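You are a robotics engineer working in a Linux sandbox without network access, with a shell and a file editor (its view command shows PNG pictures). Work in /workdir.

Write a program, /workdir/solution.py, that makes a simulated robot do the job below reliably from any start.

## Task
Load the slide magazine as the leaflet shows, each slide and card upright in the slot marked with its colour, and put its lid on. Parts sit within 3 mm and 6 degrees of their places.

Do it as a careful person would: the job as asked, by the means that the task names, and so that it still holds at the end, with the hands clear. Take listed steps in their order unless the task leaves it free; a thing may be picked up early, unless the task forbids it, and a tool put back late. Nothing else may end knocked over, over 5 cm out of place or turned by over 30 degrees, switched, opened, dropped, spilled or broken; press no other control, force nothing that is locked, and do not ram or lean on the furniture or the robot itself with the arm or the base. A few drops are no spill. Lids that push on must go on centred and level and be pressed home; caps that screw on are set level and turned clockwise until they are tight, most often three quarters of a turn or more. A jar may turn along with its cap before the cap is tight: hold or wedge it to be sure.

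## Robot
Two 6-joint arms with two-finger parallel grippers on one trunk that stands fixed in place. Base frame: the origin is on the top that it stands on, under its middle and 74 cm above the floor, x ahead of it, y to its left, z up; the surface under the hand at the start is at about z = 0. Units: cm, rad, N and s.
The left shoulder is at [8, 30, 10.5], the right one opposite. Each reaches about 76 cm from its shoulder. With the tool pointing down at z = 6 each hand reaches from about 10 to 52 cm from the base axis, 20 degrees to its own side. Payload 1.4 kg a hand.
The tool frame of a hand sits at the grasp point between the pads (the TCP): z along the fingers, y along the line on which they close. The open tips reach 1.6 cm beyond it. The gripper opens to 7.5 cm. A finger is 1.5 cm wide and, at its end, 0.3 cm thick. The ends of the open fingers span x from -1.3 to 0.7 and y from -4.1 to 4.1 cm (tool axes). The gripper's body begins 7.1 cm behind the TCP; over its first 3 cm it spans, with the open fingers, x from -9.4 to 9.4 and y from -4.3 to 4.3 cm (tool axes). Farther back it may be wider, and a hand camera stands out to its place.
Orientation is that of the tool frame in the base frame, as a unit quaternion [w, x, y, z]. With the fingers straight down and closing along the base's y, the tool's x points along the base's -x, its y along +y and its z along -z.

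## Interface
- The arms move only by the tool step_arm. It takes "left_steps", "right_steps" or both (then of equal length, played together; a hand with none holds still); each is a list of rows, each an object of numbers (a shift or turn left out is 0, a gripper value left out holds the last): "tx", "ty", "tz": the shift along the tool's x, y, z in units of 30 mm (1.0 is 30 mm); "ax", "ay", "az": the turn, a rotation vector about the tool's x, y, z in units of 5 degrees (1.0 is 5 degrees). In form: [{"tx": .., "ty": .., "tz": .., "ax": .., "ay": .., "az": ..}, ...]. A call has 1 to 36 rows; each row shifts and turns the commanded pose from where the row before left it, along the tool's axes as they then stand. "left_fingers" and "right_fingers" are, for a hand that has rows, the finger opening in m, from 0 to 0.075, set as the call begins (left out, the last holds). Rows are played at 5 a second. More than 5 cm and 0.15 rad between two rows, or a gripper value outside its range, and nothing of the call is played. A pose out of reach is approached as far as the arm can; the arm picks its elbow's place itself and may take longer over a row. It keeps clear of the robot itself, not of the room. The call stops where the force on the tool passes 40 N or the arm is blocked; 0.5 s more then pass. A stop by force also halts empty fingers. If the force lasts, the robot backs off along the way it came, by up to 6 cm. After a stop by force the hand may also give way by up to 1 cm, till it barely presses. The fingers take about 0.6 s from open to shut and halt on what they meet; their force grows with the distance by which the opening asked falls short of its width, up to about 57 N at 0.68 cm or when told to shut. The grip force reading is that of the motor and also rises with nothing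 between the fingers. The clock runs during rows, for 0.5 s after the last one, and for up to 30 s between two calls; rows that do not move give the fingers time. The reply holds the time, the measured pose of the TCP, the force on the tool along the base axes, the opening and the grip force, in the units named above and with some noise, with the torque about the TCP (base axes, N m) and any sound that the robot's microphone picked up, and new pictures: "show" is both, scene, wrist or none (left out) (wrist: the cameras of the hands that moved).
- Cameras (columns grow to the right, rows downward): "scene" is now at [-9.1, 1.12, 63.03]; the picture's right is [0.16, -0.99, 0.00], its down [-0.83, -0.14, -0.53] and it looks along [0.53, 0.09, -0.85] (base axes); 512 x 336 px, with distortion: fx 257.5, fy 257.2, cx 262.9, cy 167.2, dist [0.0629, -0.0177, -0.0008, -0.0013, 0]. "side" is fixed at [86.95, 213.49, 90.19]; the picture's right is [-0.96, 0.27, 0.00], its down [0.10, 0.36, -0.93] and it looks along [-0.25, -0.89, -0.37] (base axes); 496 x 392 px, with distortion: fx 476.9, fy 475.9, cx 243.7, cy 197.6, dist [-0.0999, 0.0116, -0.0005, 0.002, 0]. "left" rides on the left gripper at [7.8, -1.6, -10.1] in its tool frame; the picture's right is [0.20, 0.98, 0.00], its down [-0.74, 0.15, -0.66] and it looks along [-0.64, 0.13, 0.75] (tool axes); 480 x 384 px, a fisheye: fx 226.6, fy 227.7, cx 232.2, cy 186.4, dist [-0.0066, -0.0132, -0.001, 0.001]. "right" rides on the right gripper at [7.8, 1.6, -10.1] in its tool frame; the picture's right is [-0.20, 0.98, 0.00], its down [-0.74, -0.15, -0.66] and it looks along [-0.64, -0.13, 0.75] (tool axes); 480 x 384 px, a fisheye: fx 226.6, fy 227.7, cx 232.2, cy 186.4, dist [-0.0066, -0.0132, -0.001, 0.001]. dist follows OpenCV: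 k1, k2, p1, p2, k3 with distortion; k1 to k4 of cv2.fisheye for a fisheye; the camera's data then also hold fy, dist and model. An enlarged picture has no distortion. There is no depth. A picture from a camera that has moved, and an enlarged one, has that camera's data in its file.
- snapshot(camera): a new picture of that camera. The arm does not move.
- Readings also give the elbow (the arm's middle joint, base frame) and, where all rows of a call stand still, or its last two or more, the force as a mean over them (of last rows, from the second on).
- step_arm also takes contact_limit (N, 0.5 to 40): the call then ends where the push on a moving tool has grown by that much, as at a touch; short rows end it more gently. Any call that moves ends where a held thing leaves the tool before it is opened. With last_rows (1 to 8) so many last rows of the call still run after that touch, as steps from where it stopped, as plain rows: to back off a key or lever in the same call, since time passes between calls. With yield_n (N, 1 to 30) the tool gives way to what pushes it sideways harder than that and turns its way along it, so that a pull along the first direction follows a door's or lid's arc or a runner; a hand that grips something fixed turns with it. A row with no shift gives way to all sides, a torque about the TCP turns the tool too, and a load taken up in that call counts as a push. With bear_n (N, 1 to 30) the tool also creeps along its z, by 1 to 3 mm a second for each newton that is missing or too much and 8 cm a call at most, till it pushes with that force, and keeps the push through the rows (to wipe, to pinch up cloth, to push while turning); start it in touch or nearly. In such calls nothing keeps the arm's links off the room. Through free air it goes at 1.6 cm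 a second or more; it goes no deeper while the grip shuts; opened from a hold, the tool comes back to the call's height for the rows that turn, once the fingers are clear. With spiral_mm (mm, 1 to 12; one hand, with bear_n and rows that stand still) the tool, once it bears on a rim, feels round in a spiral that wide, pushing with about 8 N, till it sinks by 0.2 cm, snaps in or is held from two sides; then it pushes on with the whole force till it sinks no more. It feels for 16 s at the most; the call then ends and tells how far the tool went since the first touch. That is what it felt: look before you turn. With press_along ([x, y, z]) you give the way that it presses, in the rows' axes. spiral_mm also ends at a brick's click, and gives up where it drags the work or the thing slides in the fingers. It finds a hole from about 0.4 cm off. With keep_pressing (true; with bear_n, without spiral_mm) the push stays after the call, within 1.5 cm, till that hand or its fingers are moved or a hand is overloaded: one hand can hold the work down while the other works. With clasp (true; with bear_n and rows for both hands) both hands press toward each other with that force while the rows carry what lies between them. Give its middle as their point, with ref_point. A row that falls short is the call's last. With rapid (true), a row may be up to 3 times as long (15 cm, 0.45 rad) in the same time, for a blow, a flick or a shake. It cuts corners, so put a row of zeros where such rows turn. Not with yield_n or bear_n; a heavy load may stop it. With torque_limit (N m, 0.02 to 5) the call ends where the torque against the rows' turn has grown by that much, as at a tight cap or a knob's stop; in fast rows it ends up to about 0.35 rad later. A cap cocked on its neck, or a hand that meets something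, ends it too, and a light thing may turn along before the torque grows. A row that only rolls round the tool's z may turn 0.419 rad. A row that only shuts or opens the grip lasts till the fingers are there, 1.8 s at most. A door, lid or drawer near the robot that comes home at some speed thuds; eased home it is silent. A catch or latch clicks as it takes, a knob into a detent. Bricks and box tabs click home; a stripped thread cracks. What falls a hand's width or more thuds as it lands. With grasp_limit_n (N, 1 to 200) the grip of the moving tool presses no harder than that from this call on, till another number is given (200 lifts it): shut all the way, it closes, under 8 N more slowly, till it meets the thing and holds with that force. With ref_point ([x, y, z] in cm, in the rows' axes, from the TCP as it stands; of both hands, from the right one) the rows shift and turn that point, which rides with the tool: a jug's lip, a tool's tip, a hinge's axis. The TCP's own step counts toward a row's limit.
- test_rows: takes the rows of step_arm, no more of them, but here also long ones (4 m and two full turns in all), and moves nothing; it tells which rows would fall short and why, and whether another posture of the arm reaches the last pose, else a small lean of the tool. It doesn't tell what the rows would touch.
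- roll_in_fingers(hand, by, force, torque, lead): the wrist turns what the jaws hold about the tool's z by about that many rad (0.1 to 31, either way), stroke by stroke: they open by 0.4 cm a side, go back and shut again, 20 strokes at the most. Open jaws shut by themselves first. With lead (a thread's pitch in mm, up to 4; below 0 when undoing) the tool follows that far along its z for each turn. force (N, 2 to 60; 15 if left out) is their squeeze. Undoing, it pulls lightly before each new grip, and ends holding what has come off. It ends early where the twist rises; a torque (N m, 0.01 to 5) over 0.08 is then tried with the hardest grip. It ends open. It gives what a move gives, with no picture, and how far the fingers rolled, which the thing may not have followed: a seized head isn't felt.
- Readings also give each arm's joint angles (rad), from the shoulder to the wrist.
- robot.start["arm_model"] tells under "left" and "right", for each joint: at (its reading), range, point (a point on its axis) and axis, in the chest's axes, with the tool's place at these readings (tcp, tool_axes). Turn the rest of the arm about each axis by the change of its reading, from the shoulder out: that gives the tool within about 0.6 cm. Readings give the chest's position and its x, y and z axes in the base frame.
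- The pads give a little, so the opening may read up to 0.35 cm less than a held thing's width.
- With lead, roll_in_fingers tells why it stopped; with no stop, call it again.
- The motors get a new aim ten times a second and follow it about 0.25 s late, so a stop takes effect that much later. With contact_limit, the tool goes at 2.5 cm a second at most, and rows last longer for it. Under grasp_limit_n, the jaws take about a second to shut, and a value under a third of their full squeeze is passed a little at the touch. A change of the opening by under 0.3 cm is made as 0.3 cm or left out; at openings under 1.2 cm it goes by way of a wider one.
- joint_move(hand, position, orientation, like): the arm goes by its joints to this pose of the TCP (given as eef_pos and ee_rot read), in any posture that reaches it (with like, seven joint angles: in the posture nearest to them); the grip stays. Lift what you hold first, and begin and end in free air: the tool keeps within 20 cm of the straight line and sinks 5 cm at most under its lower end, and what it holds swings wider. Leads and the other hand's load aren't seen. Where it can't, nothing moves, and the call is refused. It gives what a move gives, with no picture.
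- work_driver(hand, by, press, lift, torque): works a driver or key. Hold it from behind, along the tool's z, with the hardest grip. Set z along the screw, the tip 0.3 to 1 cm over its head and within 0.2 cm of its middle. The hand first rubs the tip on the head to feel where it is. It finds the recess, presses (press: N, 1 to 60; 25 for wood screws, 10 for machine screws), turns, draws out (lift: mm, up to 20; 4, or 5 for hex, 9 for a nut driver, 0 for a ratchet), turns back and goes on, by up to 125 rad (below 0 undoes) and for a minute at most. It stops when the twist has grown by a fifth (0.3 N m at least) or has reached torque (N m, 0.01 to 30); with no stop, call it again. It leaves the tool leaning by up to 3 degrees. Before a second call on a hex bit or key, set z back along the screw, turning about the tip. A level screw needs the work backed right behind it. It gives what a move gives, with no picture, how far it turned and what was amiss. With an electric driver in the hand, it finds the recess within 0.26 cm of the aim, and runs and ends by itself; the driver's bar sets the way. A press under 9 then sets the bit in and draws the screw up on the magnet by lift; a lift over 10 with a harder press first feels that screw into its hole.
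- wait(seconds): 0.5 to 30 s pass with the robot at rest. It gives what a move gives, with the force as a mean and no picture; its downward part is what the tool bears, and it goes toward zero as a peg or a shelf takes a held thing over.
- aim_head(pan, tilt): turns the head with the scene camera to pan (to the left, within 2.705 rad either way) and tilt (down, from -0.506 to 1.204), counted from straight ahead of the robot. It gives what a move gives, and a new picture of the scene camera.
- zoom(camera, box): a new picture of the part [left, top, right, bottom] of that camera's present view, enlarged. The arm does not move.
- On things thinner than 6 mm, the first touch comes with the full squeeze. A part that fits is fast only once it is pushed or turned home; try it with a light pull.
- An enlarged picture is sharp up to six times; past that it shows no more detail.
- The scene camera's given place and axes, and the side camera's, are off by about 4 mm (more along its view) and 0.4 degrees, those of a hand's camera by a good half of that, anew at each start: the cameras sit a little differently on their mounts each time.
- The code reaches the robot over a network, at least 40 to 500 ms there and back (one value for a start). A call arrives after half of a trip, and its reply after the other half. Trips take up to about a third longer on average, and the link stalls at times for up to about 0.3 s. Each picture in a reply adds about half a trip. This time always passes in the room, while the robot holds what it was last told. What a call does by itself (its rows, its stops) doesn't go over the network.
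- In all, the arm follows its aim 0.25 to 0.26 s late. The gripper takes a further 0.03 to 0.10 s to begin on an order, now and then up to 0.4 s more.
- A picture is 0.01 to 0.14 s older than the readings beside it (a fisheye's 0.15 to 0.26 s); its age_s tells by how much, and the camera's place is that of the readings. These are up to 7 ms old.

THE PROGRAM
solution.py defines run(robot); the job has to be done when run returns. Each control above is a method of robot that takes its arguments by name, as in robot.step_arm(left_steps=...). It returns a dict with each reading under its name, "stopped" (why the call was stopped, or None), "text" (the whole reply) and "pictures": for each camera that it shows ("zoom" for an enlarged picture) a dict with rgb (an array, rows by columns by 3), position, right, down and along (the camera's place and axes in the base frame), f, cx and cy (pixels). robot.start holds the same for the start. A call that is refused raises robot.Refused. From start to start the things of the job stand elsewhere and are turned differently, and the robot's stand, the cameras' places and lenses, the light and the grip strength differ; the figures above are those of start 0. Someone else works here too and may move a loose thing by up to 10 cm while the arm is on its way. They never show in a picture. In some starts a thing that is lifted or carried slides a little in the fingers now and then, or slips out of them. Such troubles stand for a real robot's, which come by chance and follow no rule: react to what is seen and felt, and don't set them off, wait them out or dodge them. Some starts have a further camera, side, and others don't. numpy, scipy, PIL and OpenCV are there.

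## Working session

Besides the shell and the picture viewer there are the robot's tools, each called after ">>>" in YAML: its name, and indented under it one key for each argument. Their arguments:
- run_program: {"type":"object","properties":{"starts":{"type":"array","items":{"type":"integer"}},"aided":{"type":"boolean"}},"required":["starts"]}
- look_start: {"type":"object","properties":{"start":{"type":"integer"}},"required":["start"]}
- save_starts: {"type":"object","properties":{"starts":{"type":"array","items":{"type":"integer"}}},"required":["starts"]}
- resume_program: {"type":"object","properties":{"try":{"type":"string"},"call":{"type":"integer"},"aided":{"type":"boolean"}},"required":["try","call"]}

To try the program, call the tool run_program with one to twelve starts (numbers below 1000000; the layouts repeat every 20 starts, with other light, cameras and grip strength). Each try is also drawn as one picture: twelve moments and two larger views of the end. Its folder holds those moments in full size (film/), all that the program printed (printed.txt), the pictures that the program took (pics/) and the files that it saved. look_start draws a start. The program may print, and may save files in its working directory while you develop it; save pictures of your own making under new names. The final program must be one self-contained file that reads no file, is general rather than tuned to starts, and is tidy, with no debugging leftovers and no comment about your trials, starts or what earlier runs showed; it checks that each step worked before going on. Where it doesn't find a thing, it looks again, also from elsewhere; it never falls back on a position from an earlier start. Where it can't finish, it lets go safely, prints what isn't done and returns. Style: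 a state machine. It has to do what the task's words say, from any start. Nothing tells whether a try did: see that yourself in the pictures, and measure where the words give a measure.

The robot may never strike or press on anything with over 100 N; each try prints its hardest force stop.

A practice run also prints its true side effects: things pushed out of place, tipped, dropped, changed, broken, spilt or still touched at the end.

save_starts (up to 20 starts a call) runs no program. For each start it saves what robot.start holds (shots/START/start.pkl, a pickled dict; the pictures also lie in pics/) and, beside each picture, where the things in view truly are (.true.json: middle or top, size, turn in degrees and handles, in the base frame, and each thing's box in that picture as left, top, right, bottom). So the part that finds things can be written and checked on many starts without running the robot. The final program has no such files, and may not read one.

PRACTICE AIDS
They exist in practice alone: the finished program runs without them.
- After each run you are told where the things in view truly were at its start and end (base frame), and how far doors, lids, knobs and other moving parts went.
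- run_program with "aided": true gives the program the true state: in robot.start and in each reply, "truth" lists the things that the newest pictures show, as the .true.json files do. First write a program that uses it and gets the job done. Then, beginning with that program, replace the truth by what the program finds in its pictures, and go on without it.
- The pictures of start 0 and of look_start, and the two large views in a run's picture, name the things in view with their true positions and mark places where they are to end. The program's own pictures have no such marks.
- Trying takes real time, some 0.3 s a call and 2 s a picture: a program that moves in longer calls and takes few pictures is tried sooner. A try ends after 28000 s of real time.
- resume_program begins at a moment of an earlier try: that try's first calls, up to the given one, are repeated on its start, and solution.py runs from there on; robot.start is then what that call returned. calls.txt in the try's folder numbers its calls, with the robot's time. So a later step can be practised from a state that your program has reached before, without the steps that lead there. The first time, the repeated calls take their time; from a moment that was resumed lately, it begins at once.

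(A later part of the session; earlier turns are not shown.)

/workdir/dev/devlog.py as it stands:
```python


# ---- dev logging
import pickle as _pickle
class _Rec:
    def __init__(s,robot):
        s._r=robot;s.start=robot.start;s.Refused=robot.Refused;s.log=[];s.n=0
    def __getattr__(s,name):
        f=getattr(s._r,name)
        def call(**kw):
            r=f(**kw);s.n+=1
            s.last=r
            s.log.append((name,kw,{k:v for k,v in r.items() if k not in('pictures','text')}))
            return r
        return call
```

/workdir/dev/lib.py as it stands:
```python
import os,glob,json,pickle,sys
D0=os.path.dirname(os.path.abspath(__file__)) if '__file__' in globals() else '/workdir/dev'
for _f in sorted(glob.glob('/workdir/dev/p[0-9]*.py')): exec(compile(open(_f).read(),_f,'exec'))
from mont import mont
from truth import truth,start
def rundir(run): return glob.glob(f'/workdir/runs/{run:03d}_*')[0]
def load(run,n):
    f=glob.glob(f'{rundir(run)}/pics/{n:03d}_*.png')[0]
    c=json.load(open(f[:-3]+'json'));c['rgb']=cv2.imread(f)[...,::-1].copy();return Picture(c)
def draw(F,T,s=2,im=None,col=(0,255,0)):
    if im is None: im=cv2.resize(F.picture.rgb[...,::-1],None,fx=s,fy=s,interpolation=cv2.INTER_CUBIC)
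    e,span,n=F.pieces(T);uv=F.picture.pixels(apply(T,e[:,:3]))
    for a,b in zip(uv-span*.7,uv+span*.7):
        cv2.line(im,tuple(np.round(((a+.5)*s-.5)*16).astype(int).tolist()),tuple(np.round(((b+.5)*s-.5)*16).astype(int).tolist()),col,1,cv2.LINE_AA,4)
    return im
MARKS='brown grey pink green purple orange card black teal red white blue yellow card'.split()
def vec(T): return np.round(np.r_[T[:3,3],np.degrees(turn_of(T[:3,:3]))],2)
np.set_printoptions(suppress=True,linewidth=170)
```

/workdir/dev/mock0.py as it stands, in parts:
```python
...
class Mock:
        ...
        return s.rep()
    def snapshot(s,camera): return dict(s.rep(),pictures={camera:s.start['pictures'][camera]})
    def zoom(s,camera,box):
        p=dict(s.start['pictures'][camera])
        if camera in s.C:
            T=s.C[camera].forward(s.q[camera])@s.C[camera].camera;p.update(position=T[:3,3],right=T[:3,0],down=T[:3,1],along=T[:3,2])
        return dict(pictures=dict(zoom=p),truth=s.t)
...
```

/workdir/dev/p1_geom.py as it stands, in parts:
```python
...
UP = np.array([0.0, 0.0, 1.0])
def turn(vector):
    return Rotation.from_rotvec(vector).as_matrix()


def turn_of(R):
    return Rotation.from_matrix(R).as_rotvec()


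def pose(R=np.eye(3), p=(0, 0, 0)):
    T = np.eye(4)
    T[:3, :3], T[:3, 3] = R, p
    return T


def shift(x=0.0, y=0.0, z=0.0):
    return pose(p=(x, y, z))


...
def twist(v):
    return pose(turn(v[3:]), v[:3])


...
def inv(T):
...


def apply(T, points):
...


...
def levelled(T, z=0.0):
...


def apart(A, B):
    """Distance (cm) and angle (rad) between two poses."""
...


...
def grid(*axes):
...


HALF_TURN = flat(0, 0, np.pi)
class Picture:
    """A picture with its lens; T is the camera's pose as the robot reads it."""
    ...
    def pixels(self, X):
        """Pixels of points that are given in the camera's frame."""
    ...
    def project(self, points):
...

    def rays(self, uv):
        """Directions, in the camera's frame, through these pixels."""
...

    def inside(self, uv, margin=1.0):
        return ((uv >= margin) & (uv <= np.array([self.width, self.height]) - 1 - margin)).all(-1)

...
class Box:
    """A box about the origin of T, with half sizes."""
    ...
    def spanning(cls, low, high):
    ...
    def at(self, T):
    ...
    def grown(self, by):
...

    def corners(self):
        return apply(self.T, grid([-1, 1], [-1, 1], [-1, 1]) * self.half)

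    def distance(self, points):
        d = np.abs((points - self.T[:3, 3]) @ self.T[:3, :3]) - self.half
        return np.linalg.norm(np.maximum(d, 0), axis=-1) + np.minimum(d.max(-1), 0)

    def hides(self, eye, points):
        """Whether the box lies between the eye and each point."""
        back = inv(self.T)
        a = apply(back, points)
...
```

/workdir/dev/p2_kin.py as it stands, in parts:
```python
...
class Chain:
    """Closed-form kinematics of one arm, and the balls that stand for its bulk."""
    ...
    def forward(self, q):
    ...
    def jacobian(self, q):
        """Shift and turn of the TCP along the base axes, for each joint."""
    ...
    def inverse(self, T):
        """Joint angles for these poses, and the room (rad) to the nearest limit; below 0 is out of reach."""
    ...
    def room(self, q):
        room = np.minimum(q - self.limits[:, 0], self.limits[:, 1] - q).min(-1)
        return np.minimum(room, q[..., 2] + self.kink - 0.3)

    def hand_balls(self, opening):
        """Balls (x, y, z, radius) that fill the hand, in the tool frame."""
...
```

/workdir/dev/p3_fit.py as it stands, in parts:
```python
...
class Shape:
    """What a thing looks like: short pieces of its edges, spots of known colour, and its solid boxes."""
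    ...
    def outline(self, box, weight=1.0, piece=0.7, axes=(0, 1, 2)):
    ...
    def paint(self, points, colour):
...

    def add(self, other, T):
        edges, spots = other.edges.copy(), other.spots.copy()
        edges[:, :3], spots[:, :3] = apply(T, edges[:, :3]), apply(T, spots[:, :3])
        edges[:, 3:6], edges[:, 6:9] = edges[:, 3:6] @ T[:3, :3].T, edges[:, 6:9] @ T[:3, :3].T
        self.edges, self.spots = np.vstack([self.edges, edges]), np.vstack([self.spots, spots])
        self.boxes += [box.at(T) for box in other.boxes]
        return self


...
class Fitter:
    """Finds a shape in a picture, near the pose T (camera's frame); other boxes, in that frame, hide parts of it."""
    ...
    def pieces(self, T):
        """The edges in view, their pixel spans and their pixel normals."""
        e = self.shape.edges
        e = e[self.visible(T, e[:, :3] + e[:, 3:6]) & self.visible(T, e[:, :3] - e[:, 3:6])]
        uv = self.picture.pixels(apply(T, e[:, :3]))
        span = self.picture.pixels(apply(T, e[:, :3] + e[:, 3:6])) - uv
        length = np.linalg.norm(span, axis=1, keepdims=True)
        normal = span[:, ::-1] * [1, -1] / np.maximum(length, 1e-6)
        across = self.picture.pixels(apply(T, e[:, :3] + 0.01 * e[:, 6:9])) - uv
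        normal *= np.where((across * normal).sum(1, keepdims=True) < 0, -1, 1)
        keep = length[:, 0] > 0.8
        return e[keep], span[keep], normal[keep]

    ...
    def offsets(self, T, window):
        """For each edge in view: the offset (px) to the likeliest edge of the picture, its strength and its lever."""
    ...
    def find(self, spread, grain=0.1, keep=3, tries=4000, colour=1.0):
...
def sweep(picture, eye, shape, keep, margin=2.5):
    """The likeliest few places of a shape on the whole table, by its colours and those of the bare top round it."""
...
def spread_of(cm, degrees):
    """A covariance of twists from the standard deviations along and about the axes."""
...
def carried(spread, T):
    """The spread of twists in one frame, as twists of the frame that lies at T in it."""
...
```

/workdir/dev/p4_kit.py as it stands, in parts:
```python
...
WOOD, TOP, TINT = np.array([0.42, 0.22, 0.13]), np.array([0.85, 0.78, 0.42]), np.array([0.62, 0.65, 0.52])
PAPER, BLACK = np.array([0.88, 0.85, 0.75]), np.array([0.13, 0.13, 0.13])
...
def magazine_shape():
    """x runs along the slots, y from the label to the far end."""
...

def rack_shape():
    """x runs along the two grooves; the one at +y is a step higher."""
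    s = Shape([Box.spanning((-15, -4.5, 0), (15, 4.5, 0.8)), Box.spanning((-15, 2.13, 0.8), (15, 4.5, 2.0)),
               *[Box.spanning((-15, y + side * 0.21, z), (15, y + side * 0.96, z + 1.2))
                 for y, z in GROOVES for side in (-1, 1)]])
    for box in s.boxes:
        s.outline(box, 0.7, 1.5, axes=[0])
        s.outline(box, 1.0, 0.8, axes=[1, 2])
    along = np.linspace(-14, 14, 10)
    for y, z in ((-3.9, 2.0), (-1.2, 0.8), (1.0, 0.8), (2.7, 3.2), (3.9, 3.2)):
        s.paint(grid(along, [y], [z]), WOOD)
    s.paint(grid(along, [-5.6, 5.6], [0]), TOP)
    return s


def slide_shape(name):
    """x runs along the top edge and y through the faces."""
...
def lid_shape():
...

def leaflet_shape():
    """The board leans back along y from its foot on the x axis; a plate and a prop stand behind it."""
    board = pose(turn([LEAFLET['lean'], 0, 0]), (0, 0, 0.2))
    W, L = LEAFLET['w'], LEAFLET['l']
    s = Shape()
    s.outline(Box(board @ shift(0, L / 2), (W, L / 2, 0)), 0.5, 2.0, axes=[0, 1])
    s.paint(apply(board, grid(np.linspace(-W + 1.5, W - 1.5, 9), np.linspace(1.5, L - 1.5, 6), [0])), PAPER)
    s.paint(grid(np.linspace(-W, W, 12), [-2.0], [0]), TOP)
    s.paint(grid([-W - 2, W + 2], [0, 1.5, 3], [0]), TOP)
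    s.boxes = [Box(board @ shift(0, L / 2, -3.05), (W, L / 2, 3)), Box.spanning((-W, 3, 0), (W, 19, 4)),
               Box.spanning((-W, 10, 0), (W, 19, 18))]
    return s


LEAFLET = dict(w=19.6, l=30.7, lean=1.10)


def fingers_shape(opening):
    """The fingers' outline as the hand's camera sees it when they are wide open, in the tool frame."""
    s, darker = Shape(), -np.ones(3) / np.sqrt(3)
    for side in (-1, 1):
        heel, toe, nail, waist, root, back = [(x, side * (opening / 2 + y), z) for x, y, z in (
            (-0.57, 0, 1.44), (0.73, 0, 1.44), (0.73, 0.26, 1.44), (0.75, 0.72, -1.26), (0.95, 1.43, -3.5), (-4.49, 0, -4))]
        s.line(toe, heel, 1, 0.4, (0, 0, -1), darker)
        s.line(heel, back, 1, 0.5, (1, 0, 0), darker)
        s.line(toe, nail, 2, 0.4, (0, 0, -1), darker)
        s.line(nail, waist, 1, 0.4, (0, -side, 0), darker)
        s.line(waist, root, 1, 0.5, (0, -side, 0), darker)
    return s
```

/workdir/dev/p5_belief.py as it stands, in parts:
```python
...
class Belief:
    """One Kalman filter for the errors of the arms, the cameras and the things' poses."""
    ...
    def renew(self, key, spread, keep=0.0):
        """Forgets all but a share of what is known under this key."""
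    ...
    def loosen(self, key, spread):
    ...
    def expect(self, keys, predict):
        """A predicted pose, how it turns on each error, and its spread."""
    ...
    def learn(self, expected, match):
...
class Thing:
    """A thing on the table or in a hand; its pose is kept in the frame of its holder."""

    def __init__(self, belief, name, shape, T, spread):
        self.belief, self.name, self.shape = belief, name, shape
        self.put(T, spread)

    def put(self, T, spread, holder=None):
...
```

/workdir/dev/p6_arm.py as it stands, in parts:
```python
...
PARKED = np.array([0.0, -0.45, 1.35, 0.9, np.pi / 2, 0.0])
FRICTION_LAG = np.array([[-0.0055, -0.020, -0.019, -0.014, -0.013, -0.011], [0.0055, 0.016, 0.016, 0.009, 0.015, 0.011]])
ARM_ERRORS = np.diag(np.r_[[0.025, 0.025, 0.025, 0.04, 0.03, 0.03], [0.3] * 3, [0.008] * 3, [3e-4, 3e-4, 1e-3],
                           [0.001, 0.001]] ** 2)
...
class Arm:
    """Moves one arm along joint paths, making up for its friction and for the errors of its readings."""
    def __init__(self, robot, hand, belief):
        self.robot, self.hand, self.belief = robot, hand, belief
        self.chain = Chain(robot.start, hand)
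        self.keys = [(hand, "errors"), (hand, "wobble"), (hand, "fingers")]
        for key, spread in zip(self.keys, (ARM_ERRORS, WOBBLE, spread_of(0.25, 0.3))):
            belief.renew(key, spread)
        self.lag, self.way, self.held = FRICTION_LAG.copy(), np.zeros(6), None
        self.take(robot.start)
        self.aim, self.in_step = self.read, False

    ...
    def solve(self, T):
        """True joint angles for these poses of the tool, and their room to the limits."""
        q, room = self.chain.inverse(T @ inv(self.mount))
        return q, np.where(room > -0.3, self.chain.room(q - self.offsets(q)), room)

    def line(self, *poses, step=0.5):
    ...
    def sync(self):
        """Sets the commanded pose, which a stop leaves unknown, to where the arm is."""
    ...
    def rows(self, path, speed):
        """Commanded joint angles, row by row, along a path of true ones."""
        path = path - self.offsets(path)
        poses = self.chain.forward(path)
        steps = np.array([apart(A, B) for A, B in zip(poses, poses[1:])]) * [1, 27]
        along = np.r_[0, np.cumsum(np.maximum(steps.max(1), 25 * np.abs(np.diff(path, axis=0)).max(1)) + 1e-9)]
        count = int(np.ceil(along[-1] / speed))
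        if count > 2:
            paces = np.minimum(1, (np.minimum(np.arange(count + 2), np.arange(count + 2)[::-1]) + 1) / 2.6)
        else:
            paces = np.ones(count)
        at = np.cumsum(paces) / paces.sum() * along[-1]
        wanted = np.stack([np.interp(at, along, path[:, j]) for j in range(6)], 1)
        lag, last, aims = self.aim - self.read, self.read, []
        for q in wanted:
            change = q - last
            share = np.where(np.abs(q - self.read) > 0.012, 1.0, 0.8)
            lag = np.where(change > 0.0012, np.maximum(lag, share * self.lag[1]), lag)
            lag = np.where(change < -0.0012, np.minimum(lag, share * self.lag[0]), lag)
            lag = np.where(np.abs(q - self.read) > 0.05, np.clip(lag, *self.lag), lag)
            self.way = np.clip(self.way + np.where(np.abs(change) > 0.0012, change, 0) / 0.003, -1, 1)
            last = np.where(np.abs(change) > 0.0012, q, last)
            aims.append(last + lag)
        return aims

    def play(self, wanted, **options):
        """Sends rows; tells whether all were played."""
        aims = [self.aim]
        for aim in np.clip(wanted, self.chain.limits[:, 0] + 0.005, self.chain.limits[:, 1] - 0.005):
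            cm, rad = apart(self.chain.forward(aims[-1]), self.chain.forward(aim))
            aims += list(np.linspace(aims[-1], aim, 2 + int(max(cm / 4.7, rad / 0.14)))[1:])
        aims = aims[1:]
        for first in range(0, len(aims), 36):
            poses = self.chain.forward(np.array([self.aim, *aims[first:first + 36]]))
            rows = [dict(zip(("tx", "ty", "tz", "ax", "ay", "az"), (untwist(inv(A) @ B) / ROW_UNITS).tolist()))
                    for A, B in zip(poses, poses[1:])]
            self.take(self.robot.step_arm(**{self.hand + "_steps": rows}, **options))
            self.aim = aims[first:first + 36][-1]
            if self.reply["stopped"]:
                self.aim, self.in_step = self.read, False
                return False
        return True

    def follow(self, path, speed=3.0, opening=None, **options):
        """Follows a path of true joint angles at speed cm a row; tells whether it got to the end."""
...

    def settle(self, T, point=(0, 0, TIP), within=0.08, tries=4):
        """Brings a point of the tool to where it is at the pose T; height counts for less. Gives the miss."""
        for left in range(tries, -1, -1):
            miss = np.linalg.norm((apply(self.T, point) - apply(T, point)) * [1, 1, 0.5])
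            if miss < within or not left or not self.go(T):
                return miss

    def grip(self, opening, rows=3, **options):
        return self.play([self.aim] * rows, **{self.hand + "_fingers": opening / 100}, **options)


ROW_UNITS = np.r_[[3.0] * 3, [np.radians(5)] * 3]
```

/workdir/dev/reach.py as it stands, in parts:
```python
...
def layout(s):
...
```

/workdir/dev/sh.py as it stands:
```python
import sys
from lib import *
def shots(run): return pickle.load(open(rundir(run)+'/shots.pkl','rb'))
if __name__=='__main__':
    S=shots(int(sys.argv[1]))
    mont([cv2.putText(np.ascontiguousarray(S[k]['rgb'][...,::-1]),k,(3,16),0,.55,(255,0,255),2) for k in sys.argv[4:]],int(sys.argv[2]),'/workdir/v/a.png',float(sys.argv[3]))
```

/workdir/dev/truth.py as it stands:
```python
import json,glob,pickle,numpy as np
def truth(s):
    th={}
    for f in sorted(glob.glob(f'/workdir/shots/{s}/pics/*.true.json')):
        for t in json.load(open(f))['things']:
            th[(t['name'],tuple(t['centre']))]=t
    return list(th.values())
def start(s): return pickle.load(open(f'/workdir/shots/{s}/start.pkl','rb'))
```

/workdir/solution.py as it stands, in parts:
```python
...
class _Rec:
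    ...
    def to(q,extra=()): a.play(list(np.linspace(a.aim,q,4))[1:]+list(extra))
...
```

```bash
cd /workdir/dev; python3 - <<'E'
s=open('p4_kit.py').read()
a=s.index('def leaflet_shape');b=s.index('def fingers_shape')
s=s[:a]+'''def leaflet_shape():
    """The board leans back along y from its foot on the x axis; a plate and a prop stand behind it."""
    board, wide, high = pose(turn([1.05, 0, 0]), (0, 0, 0.2)), 19.5, 30.4
    s = Shape([Box(board @ shift(0, high / 2, -1.55), (wide, high / 2, 1.5)),
               Box.spanning((-wide, 4, 0), (wide, 19, 6)), Box.spanning((-wide, 10, 0), (wide, 19, 16))])
    s.outline(Box(board @ shift(0, high / 2), (wide, high / 2, 0)), 0.5, 2.0, axes=[0, 1])
    drawings = np.vstack([grid([-0.74, -0.23, 0.26, 0.75], [0.44, 0.73], [0]), grid([-0.12, 0.6], [0.15], [0])])
    blanks = np.vstack([grid([-0.45, 0.05, 0.53], [0.52, 0.8], [0]), grid([-0.45, 0.3, 0.85], [0.08, 0.2], [0]),
                        grid([0.3, 0.6, 0.9], [0.95], [0])])
    for places, colour in ((drawings, PAPER * 0.6), (blanks, PAPER)):
        for aside in (-0.7, 0.7):
            s.paint(apply(board, places * [wide, high, 0] + [aside, 0, 0]), colour)
    s.paint(grid(np.linspace(-wide, wide, 9), [-2.0], [0]), TOP)
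    s.paint(grid([-wide - 2.5, wide + 2.5], [0, 2, 4], [0]), TOP)
    return s


'''+s[b:]
open('p4_kit.py','w').write(s)

s=open('p6_arm.py').read()
s=s.replace('''FRICTION_LAG = np.array([[-0.0055, -0.020, -0.019, -0.014, -0.013, -0.011], [0.0055, 0.016, 0.016, 0.009, 0.015, 0.011]])
''','''FRICTION_LAG = np.array([[-6, -16, -19, -13, -11, -9], [6, 14, 12, 11, 13, 10]]) / 1000
STICK_SLIP = np.array([2.0, 3.0, 3.5, 2.5, 2.5, 2.5]) / 1000
ROW_UNITS = np.r_[[3.0] * 3, [np.radians(5)] * 3]
''').replace('''

ROW_UNITS = np.r_[[3.0] * 3, [np.radians(5)] * 3]
''','',1) if False else s
s=s[:s.rindex('\n\nROW_UNITS')]
s=s.replace('''FRICTION_LAG = np.array([[-0.0055, -0.020, -0.019, -0.014, -0.013, -0.011], [0.0055, 0.016, 0.016, 0.009, 0.015, 0.011]])
''','''FRICTION_LAG = np.array([[-6, -16, -19, -13, -11, -9], [6, 14, 12, 11, 13, 10]]) / 1000
STICK_SLIP = np.array([2.0, 3.0, 3.5, 2.5, 2.5, 2.5]) / 1000
ROW_UNITS = np.r_[[3.0] * 3, [np.radians(5)] * 3]
''')
a=s.index("        lag, last, aims = self.aim - self.read");b=s.index("    def play(")
s=s[:a]+'''        lag, last, aims = self.aim - self.read, self.read, []
        lag = np.where(np.abs(wanted - last).max(0) < 0.001, np.clip(lag, *0.5 * self.lag), lag)
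        for q in wanted:
            change = np.where(np.abs(q - last) < 0.001, 0, q - last)
            lag = np.where(change > 0, np.maximum(lag, self.lag[1]), lag)
            lag = np.where(change < 0, np.minimum(lag, self.lag[0]), lag)
            lag = np.where(np.abs(q - self.read) > 0.012, np.clip(lag, *self.lag), lag)
            self.way, last = np.clip(self.way + change / 0.003, -1, 1), last + change
            aims.append(last + lag)
        return aims + aims[-1:] * 2

'''+s[b:]
a=s.index("    def settle(");b=s.index("    def grip(")
s=s[:a]+'''    def nudge(self, T, point, speed=0.5, **options):
        """Moves toward the pose T with as few joints as will do, for each one that breaks loose adds an error."""
        q = self.q
        J = self.chain.jacobian(q)
        J[:3] += np.cross(J[3:].T, apply(self.T, point) - self.chain.forward(q)[:3, 3]).T
        J /= np.array([0.08, 0.08, 0.2, 0.02, 0.02, 0.025])[:, None]
        want, options_ = J @ (self.solve(T)[0] - q), []
        for used in grid(*[[0, 1]] * 6)[1:]:
            change = np.linalg.lstsq(J * used, want, rcond=None)[0]
            cost = ((J @ change - want) ** 2).sum() + ((J * used * STICK_SLIP) ** 2).sum()
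            options_.append((cost + 9 * (self.chain.room(self.read + change) < 0.02), change))
        return self.follow(np.linspace(q, q + min(options_, key=lambda o: o[0])[1], 4), speed, **options)

    def miss(self, T, point):
        """How far the tool is from the pose T, in cm at a point of it; height and tilt count for less."""
        away = turn_of(self.T[:3, :3] @ T[:3, :3].T)
        return np.linalg.norm(np.r_[(apply(self.T, point) - apply(T, point)) * [1, 1, 0.35], 2.5 * away])

    def settle(self, T, point, within, tries=5):
        for _ in range(tries):
            if self.miss(T, point) < within or not self.nudge(T, point):
                break
        return self.miss(T, point) < 2 * within

'''+s[b:]
s=s.replace("options_","choices")
s+='''
    def picture(self, points=None):
        """A picture of the hand's camera: enlarged to show these points, or else the whole view."""
        if points is None:
            picture = Picture(self.robot.snapshot(camera=self.hand)["pictures"][self.hand])
        else:
            box = self.wide.frame(apply(inv(self.eye), points))
            picture = Picture(self.robot.zoom(camera=self.hand, box=box)["pictures"]["zoom"])
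        read = self.chain.inverse(picture.T @ inv(self.chain.camera))[0]
        if np.abs(read - self.read).max() < 0.05:
            self.read = read
        return picture

    def boxes(self):
        """What of the hand may hide things from its camera."""
        T, gap = self.T, self.opening / 2
        boxes = [Box.spanning((x, side * gap, z), (0.75, side * (gap + thick), -7)) for side in (-1, 1)
                 for x, thick, z in ((-0.6, 0.3, 1.5), (-1.4, 0.5, 0.3), (-2.6, 0.8, -1.3), (-4.5, 1.5, -3.2))]
        return [box.at(T) for box in boxes + [Box.spanning((-9.4, -4.3, -11), (1.4, 4.3, -6.6))]]

    def balls(self, q, opening=None):
        """Centres and radii of the balls that fill the arm and what it holds."""
        hand = self.chain.hand_balls(self.opening if opening is None else opening)
        if self.held:
            filling = self.held.shape.filling()
            hand = np.vstack([hand, np.c_[apply(self.held.local, filling[:, :3]), filling[:, 3]]])
        return self.chain.balls(q, np.c_[apply(self.mount, hand[:, :3]), hand[:, 3]])


class Head:
    """The scene camera."""

    keys = ["head"]

    def __init__(self, robot, belief):
        self.robot, self.belief = robot, belief
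        self.wide, self.angles = Picture(robot.start["pictures"]["scene"]), robot.start["head pan, tilt"]
        belief.renew("head", spread_of([0.4, 0.4, 0.7], 0.4))

    @property
    def eye(self):
        return self.wide.T @ twist(self.belief["head"])

    def aim(self, pan, tilt):
        self.angles = float(np.clip(pan, -2.6, 2.6)), float(np.clip(tilt, 0, 1.2))
        self.wide = Picture(self.robot.aim_head(pan=self.angles[0], tilt=self.angles[1])["pictures"]["scene"])
        self.belief.loosen("head", spread_of(0.02, 0.05))

    def picture(self, points=None):
        """The whole view, or one enlarged to show these points; the head turns to them if it has to."""
        if points is None:
            self.wide = Picture(self.robot.snapshot(camera="scene")["pictures"]["scene"])
            return self.wide
        if not self.wide.inside(self.wide.project(points), 8).all():
            x, y, z = points.mean(0) - self.eye[:3, 3]
            self.aim(np.arctan2(y, x), np.arctan2(-z, np.hypot(x, y)))
        box = self.wide.frame(apply(inv(self.eye), points))
        return Picture(self.robot.zoom(camera="scene", box=box)["pictures"]["zoom"])
'''
s=s.replace('''        self.chain = Chain(robot.start, hand)
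''','''        self.chain, self.wide = Chain(robot.start, hand), Picture(robot.start["pictures"][hand])
''')
open('p6_arm.py','w').write(s)

s=open('p1_geom.py').read()
s=s.replace('''    def inside(self, uv''','''    def frame(self, X, margin=0.02):
        """The box whose enlargement shows these points, which are given in the camera's frame."""
        slopes, size = np.clip(X[:, :2] / np.maximum(X[:, 2:], 1), -1.6, 1.6), [self.width, self.height] * 2
        want = np.r_[slopes.min(0) - margin, slopes.max(0) + margin]
        aim = want.copy()
        for _ in range(8):
            x, y = (aim[:2] + aim[2:]) / 2
            sides = self.pixels(np.array([[aim[0], y, 1], [x, aim[1], 1], [aim[2], y, 1], [x, aim[3], 1]]))
            box = np.clip(sides[range(4), [0, 1, 0, 1]], [0, 0, 24, 24], np.subtract(size, [24, 24, 0, 0]))
            got = self.rays(grid(box[::2], box[1::2]))
            got = got[:, :2] / np.maximum(got[:, 2:], 0.2)
            aim += 0.6 * (want - np.r_[got.min(0), got.max(0)])
        box[2:] = np.maximum(box[2:], box[:2] + 24)
        return [int(v) for v in box.round()]

    def inside(self, uv''')
open('p1_geom.py','w').write(s)

s=open('p3_fit.py').read()
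s=s.replace('''    def add(self, other, T):''','''    def corners(self):
        return np.vstack([box.corners() for box in self.boxes])

    def filling(self):
        """Small balls (x, y, z, radius) over the first box."""
        box = self.boxes[0]
        points = grid(*[np.linspace(-h, h, 1 + int(np.ceil(h))) if h > 0.5 else [0] for h in box.half])
        return np.c_[apply(box.T, points), np.full(len(points), 0.2)]

    def add(self, other, T):''')
open('p3_fit.py','w').write(s)
E
cat > p7_cell.py <<'E'

# ---------------------------------------------------------------- the work place

STANDING = spread_of([1.2, 1.2, 0.01], [0.03, 0.03, 6])
JOSTLED = spread_of([0.08, 0.08, 0], [0, 0, 0.4])
IN_GROOVE = carried(spread_of([0.25, 0.03, 0.02], [1.5, 0.3, 0.4]), shift(0, 0, 2))
CRUISE = 7.8
POST = [Box.spanning((-5.2, -5.2, 0), (5.2, 5.2, 5.5)), Box(pose(turn([0, -0.2, 0]), (-6, 0, 32)), (2.6, 2.6, 33))]


class Trouble(Exception):
    """A step didn't work."""


class Cell:
    """The robot and the things round it: looking at them, and moving between them."""

    def __init__(self, robot):
        self.robot, self.belief, self.things, self.leaflet = robot, Belief(), [], None
        self.head = Head(robot, self.belief)
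        self.arms = [Arm(robot, hand, self.belief) for hand in ("left", "right")]

    def add(self, name, shape, T, spread, holder=None):
        self.things.append(Thing(self.belief, name, shape, T, spread, holder))
        return self.things[-1]

    def hiding(self, viewer, thing):
        """The boxes, in the camera's frame, that may hide a thing."""
        boxes = [box for other in self.things if other is not thing and other.name != "lid" for box in other.boxes()]
        back = inv(viewer.eye)
        return [box.at(back).grown(-0.02) for box in boxes + (viewer.boxes() if viewer in self.arms else [])]

    def match(self, viewer, picture, thing, extra=0.0, **options):
        """Fits a thing to a picture, within what is known of it and an extra spread."""
        T, H, spread = self.belief.expect(viewer.keys + thing.keys, lambda: inv(viewer.eye) @ thing.T)
        return Fitter(picture, thing.shape, T, self.hiding(viewer, thing)).find(1.5 * spread + extra, **options), \
            (T, H, 1.5 * spread + extra)

    def see(self, viewer, picture, thing, least, **options):
        """Learns where a thing is from a picture; tells whether it was there."""
        match, expected = self.match(viewer, picture, thing, **options)
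        if match.score < least:
            return False
        self.belief.learn(expected, match)
        return True

    def obstacles(self, arm, things):
        boxes = POST + [Box(shift(*other.chain.foot), (4.2, 4.2, 7)) for other in self.arms]
        boxes += [box for thing in things if thing.holder is not arm for box in thing.boxes()]
        if self.leaflet:
            wall = Box.spanning((-90, 22, 0), (90, 60, 120)).at(self.leaflet.T)
            boxes += [box.grown(0.8) for box in self.leaflet.boxes()] + [wall]
        return boxes

    def clearance(self, arm, q, things=(), floor=0.0, opening=None):
        """The least gap (cm) round the arm at these joint angles; the upper arm's foot is left out."""
        centres, radii = arm.balls(q, opening)
        own, own_radii = centres[..., :5, :], radii[:5]
        centres, radii = centres[..., 2:, :], radii[2:]
        gaps = centres[..., 2] - floor
        low, high = centres.reshape(-1, 3).min(0) - 9, centres.reshape(-1, 3).max(0) + 9
        for box in self.obstacles(arm, things):
            corners = box.corners()
            if (corners.max(0) > low).all() and (corners.min(0) < high).all():
                gaps = np.minimum(gaps, box.distance(centres))
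        other = next(a for a in self.arms if a is not arm)
        for centre, radius in zip(*[part[:18] for part in other.balls(other.q)]):
            gaps = np.minimum(gaps, np.linalg.norm(centres - centre, axis=-1) - radius - 3)
        inner = np.linalg.norm(centres[..., 11:, None, :] - own[..., None, :, :], axis=-1) - own_radii - 1
        gaps[..., 11:] = np.minimum(gaps[..., 11:], inner.min(-1))
        return (gaps - radii).min(-1)

    def route(self, arm, goal):
        """A short joint path to the goal that keeps above all that stands on the table."""
        start, random = arm.q, np.random.default_rng(0)
        ends = self.clearance(arm, np.array([start, goal]), floor=CRUISE)
        ways = [[start, goal]]
        for scale in np.linspace(0.05, 1, 260):
            shares = np.sort(random.uniform(0.1, 0.9, 1 + (scale > 0.3)))[:, None]
            aside = (random.normal(size=6) * [0.2, 0.4, 0.5, 0.6, 0.4, 0.1] - [0, 0.6, 0, 0.2, 0, 0]) * scale
            ways.append([start, *(start + shares * (goal - start) + aside), goal])
        for way in sorted(ways, key=lambda w: np.linalg.norm(np.diff(w, axis=0), axis=1).sum()):
            path = np.vstack([np.linspace(a, b, 2 + int(np.abs(b - a).max() / 0.05))[:-1] for a, b in zip(way, way[1:])]
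                             + [goal])
            away = np.abs(path[:, None] - [start, goal]).max(-1)
            need = np.minimum(1.2, (ends - 0.3 + 3 * away).min(1))
            room = np.minimum(0.05, (arm.room(path[[0, -1]]) - 0.01 + 0.2 * away).min(1))
            if (arm.room(path) > room).all() and (self.clearance(arm, path, floor=CRUISE) > need).all():
                return path
        raise Trouble(f"the {arm.hand} arm finds no free way")

    def travel(self, arm, goal, **options):
        if not arm.in_step:
            arm.sync()
        if not arm.follow(self.route(arm, goal), **options):
            raise Trouble(f"the {arm.hand} arm was stopped on its way")

    def park(self, arm):
        goal = np.r_[arm.q[0], PARKED[1:]]
        if np.abs(goal - arm.q).max() > 0.2:
            self.travel(arm, goal)

    def seek(self, name, shape, viewer, picture, least, margin=2.5, yaw=6, avoid=()):
        """Looks over a whole picture for a thing, and at each likely place closely."""
        spread, eye, leads = spread_of([1.5, 1.5, 0.4], [0.4, 0.4, yaw]), viewer.eye, []
        for T in sweep(picture, eye, shape, 6, margin):
            if all(box.distance(T[:3, 3] + UP) > 1 for box in avoid):
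                match = Fitter(picture, shape, inv(eye) @ T).find(spread, grain=0.4, keep=2, tries=1500)
                leads.append((match.score + match.colour, levelled(eye @ match.T)))
        for _, T in sorted(leads, key=lambda lead: -lead[0])[:3]:
            close = viewer.picture(apply(T, shape.corners() * 1.15))
            ways = [Fitter(close, shape, inv(viewer.eye) @ T @ F).find(spread, grain=0.15) for F in (np.eye(4), HALF_TURN)]
            best = max(ways, key=lambda m: m.score + m.colour)
            print('  seek', name, np.round(T[:2, 3]), [(round(float(m.score), 2), round(float(m.colour), 2)) for m in ways])
            if best.score > least[0] and best.colour > least[1]:
                return levelled(viewer.eye @ best.T), close
        return None, None
E
python3 - <<'E'
s=open('/workdir/dev/p5_belief.py').read()
s=s.replace("def __init__(self, belief, name, shape, T, spread):","def __init__(self, belief, name, shape, T, spread, holder=None):").replace("        self.put(T, spread)\n","        self.put(T, spread, holder)\n")
open('/workdir/dev/p5_belief.py','w').write(s)
s=open('/workdir/dev/p6_arm.py').read()
s=s.replace('''        return q, np.where(room > -0.3, self.chain.room(q - self.offsets(q)), room)
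''','''        return q, np.where(room > -0.3, self.room(q), room)

    def room(self, q):
        return self.chain.room(q - self.offsets(q))
''')
open('/workdir/dev/p6_arm.py','w').write(s)
s=open('/workdir/dev/p2_kin.py').read()
s=s.replace('''        return np.minimum(room, q[..., 2] + self.kink - 0.3)
''','''        out = (self.shoulder[0] + self.upper * np.sin(q[..., 1]) + self.fore * np.sin(q[..., 1] + q[..., 2] + self.kink)
               + self.neck * np.sin(q[..., 1:4].sum(-1)))
        return np.minimum(np.minimum(room, q[..., 2] + self.kink - 0.3), (out - 6) / 25)
''')
open('/workdir/dev/p2_kin.py','w').write(s)
E
cat > e6.py <<'E'
def run(robot):
    c=Cell(robot);shots={}
    for a in c.arms: c.park(a)
    shots['wide']=w=c.head.picture();got=[];avoid=[]
    for n,shape,kw in(('leaflet',leaflet_shape(),dict(margin=0)),('mag',magazine_shape(),{}),('rack',rack_shape(),{}),('rack2',rack_shape(),{}),('lid',lid_shape(),dict(yaw=25))):
        T,p=c.seek(n,shape,c.head,w if c.head.wide is w else c.head.picture(),(0.45,0.4),avoid=avoid,**kw)
        if T is not None: shots[n]=(T,p,c.head.eye);avoid+=[b.at(T) for b in shape.boxes[:1]]
    _pickle.dump({k:(v.__dict__ if k=='wide' else (v[0],v[1].__dict__,v[2])) for k,v in shots.items()},open('shots.pkl','wb'))
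E
cat p[0-7]*.py devlog.py e6.py > ../solution.py; sed -i "s/^    def snapshot(s,camera)/    def aim_head(s,**k): return s.snapshot('scene')\n    def snapshot(s,camera)/" mock0.py; for s in 4 7; do python3 mock0.py $s 2>&1 | tail -12; done
```

```text
  seek leaflet [ 46. -10.] [(0.85, 0.82), (0.45, -0.1)]
  seek mag [ 31. -27.] [(0.71, 0.63), (0.47, 0.11)]
  seek rack [ 48. -46.] [(0.6, 0.79), (0.59, 0.81)]
  seek rack2 [19.  0.] [(0.65, 0.44), (0.64, 0.45)]
  seek lid [  5. -29.] [(0.25, 0.47), (0.34, 0.53)]
  seek lid [  5. -25.] [(0.3, 0.61), (0.3, 0.61)]
  seek lid [ 4. 19.] [(0.21, 0.71), (0.2, 0.71)]
  seek leaflet [44. -7.] [(0.83, 0.86), (0.4, 0.0)]
  seek mag [ 5. 35.] [(0.19, 0.26), (0.16, 0.16)]
  seek mag [  6. -31.] [(0.18, 0.25), (0.2, 0.16)]
  seek mag [0. 0.] [(0.21, 0.17), (0.19, 0.1)]
  seek rack [ 53. -38.] [(0.68, 0.71), (0.69, 0.66)]
  seek rack2 [19.  1.] [(0.62, 0.64), (0.67, 0.61)]
  seek lid [46. 38.] [(0.38, 0.72), (0.38, 0.72)]
  seek lid [48. 40.] [(0.29, 0.53), (0.47, 0.49)]
```

```bash
cd /workdir/dev; cat > k5.py <<'E'
from calib import *
from reach import layout
for s,n in((7,'mag'),(4,'lid'),(8,'lid'),(5,'lid'),(15,'lid')):
    p=Picture(start(s)['pictures']['scene']);racks,sl,mag,lid=layout(s);shape=magazine_shape() if n=='mag' else lid_shape();tr=mag if n=='mag' else lid
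    for T in sweep(p,p.T,shape,5):
        m=Fitter(p,shape,inv(p.T)@T).find(spread_of([1.5,1.5,.4],[.4,.4,6 if n=='mag' else 25]),grain=.4,keep=2,tries=1500)
        print(s,n,np.round(T[:2,3]),round(m.score,2),round(m.colour,2),round(m.count),vec(inv(tr)@p.T@m.T)[[0,1,5]] if apart(T,tr)[0]<5 else '')
E
python3 k5.py
```

```text
7 mag [ 37. -20.] 0.0 0.0 0 [-0.42  0.26 -0.23]
7 mag [  6. -30.] 0.18 0.25 176 
7 mag [ 5. 34.] 0.18 0.25 194 
7 mag [0. 0.] 0.23 0.15 246 
7 mag [ 9. 29.] 0.16 0.16 176 
4 lid [ 62. -34.] 0.0 0.0 0 [ 0.16 -0.02 -1.  ]
4 lid [ 62. -34.] 0.0 0.0 0 [  0.44   0.57 169.01]
4 lid [ 90. -50.] 0.0 0.0 0 
4 lid [  5. -25.] 0.31 0.61 93 
4 lid [ 4. 24.] 0.19 0.68 99 
8 lid [ 36. -14.] 0.79 0.98 100 [-0.42 -0.55 -0.28]
8 lid [ 2. -1.] 0.3 0.59 97 
8 lid [ 1. -1.] 0.3 0.51 99 
8 lid [ 36. -15.] 0.8 0.98 99 [ -0.43  -0.52 179.54]
8 lid [ 42. -36.] 0.28 0.77 83 
5 lid [ 65. -38.] 0.0 0.0 0 [-0.3   0.87  1.83]
5 lid [ 88. -50.] 0.0 0.0 0 
5 lid [  6. -29.] 0.34 0.54 93 
5 lid [ 65. -38.] 0.0 0.0 0 [  -0.23    0.9  -178.75]
5 lid [1. 1.] 0.3 0.61 108 
15 lid [ 0. -1.] 0.33 0.48 87 
15 lid [ 0. -1.] 0.25 0.55 99 
15 lid [ 32. -13.] 0.58 0.98 43 [   0.39   -0.78 -178.78]
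15 lid [-3.  0.] 0.28 0.48 108 
15 lid [ 31. -12.] 0.58 0.98 46 [   0.44   -0.81 -179.26]
```

```bash
cd /workdir/dev; sed -i 's/keep = length\[:, 0\] > 0.8/keep = length[:, 0] > 0.2/' p3_fit.py; python3 - <<'E'
s=open('p4_kit.py').read()
s=s.replace('''def rack_shape():
    """x runs along the two grooves; the one at +y is a step higher."""''','''def rack_shape(seats=()):
    """x runs along the two grooves; the one at +y is a step higher."""''')
s=s.replace('''    s.paint(grid(along, [-5.6, 5.6], [0]), TOP)
''','''    s.paint(grid(along, [-5.6, 5.6], [0]), TOP)
    for seat in seats:
        s.add(slide_shape("slide"), seat)
''')
open('p4_kit.py','w').write(s)
E
sed -i 's/rack_shape()/rack_shape(SEATS)/g' e6.py; cat p[0-7]*.py devlog.py e6.py > ../solution.py; for s in 4 7; do python3 mock0.py $s 2>&1 | tail -12; done
```

```text
  seek leaflet [ 46. -10.] [(0.85, 0.82), (0.44, -0.09)]
  seek mag [ 31. -27.] [(0.62, 0.64), (0.49, 0.15)]
  seek rack [ 48. -46.] [(0.6, 0.78), (0.56, 0.8)]
  seek rack2 [18. -0.] [(0.59, 0.57), (0.69, 0.65)]
  seek lid [ 63. -34.] [(0.74, 0.96), (0.74, 0.96)]
  seek leaflet [44. -7.] [(0.83, 0.86), (0.48, 0.0)]
  seek mag [ 38. -20.] [(0.64, 0.74), (0.51, 0.27)]
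  seek rack [ 53. -38.] [(0.66, 0.79), (0.67, 0.68)]
  seek rack2 [18.  1.] [(0.61, 0.61), (0.72, 0.8)]
  seek lid [ 64. -31.] [(0.76, 0.97), (0.75, 0.97)]
```

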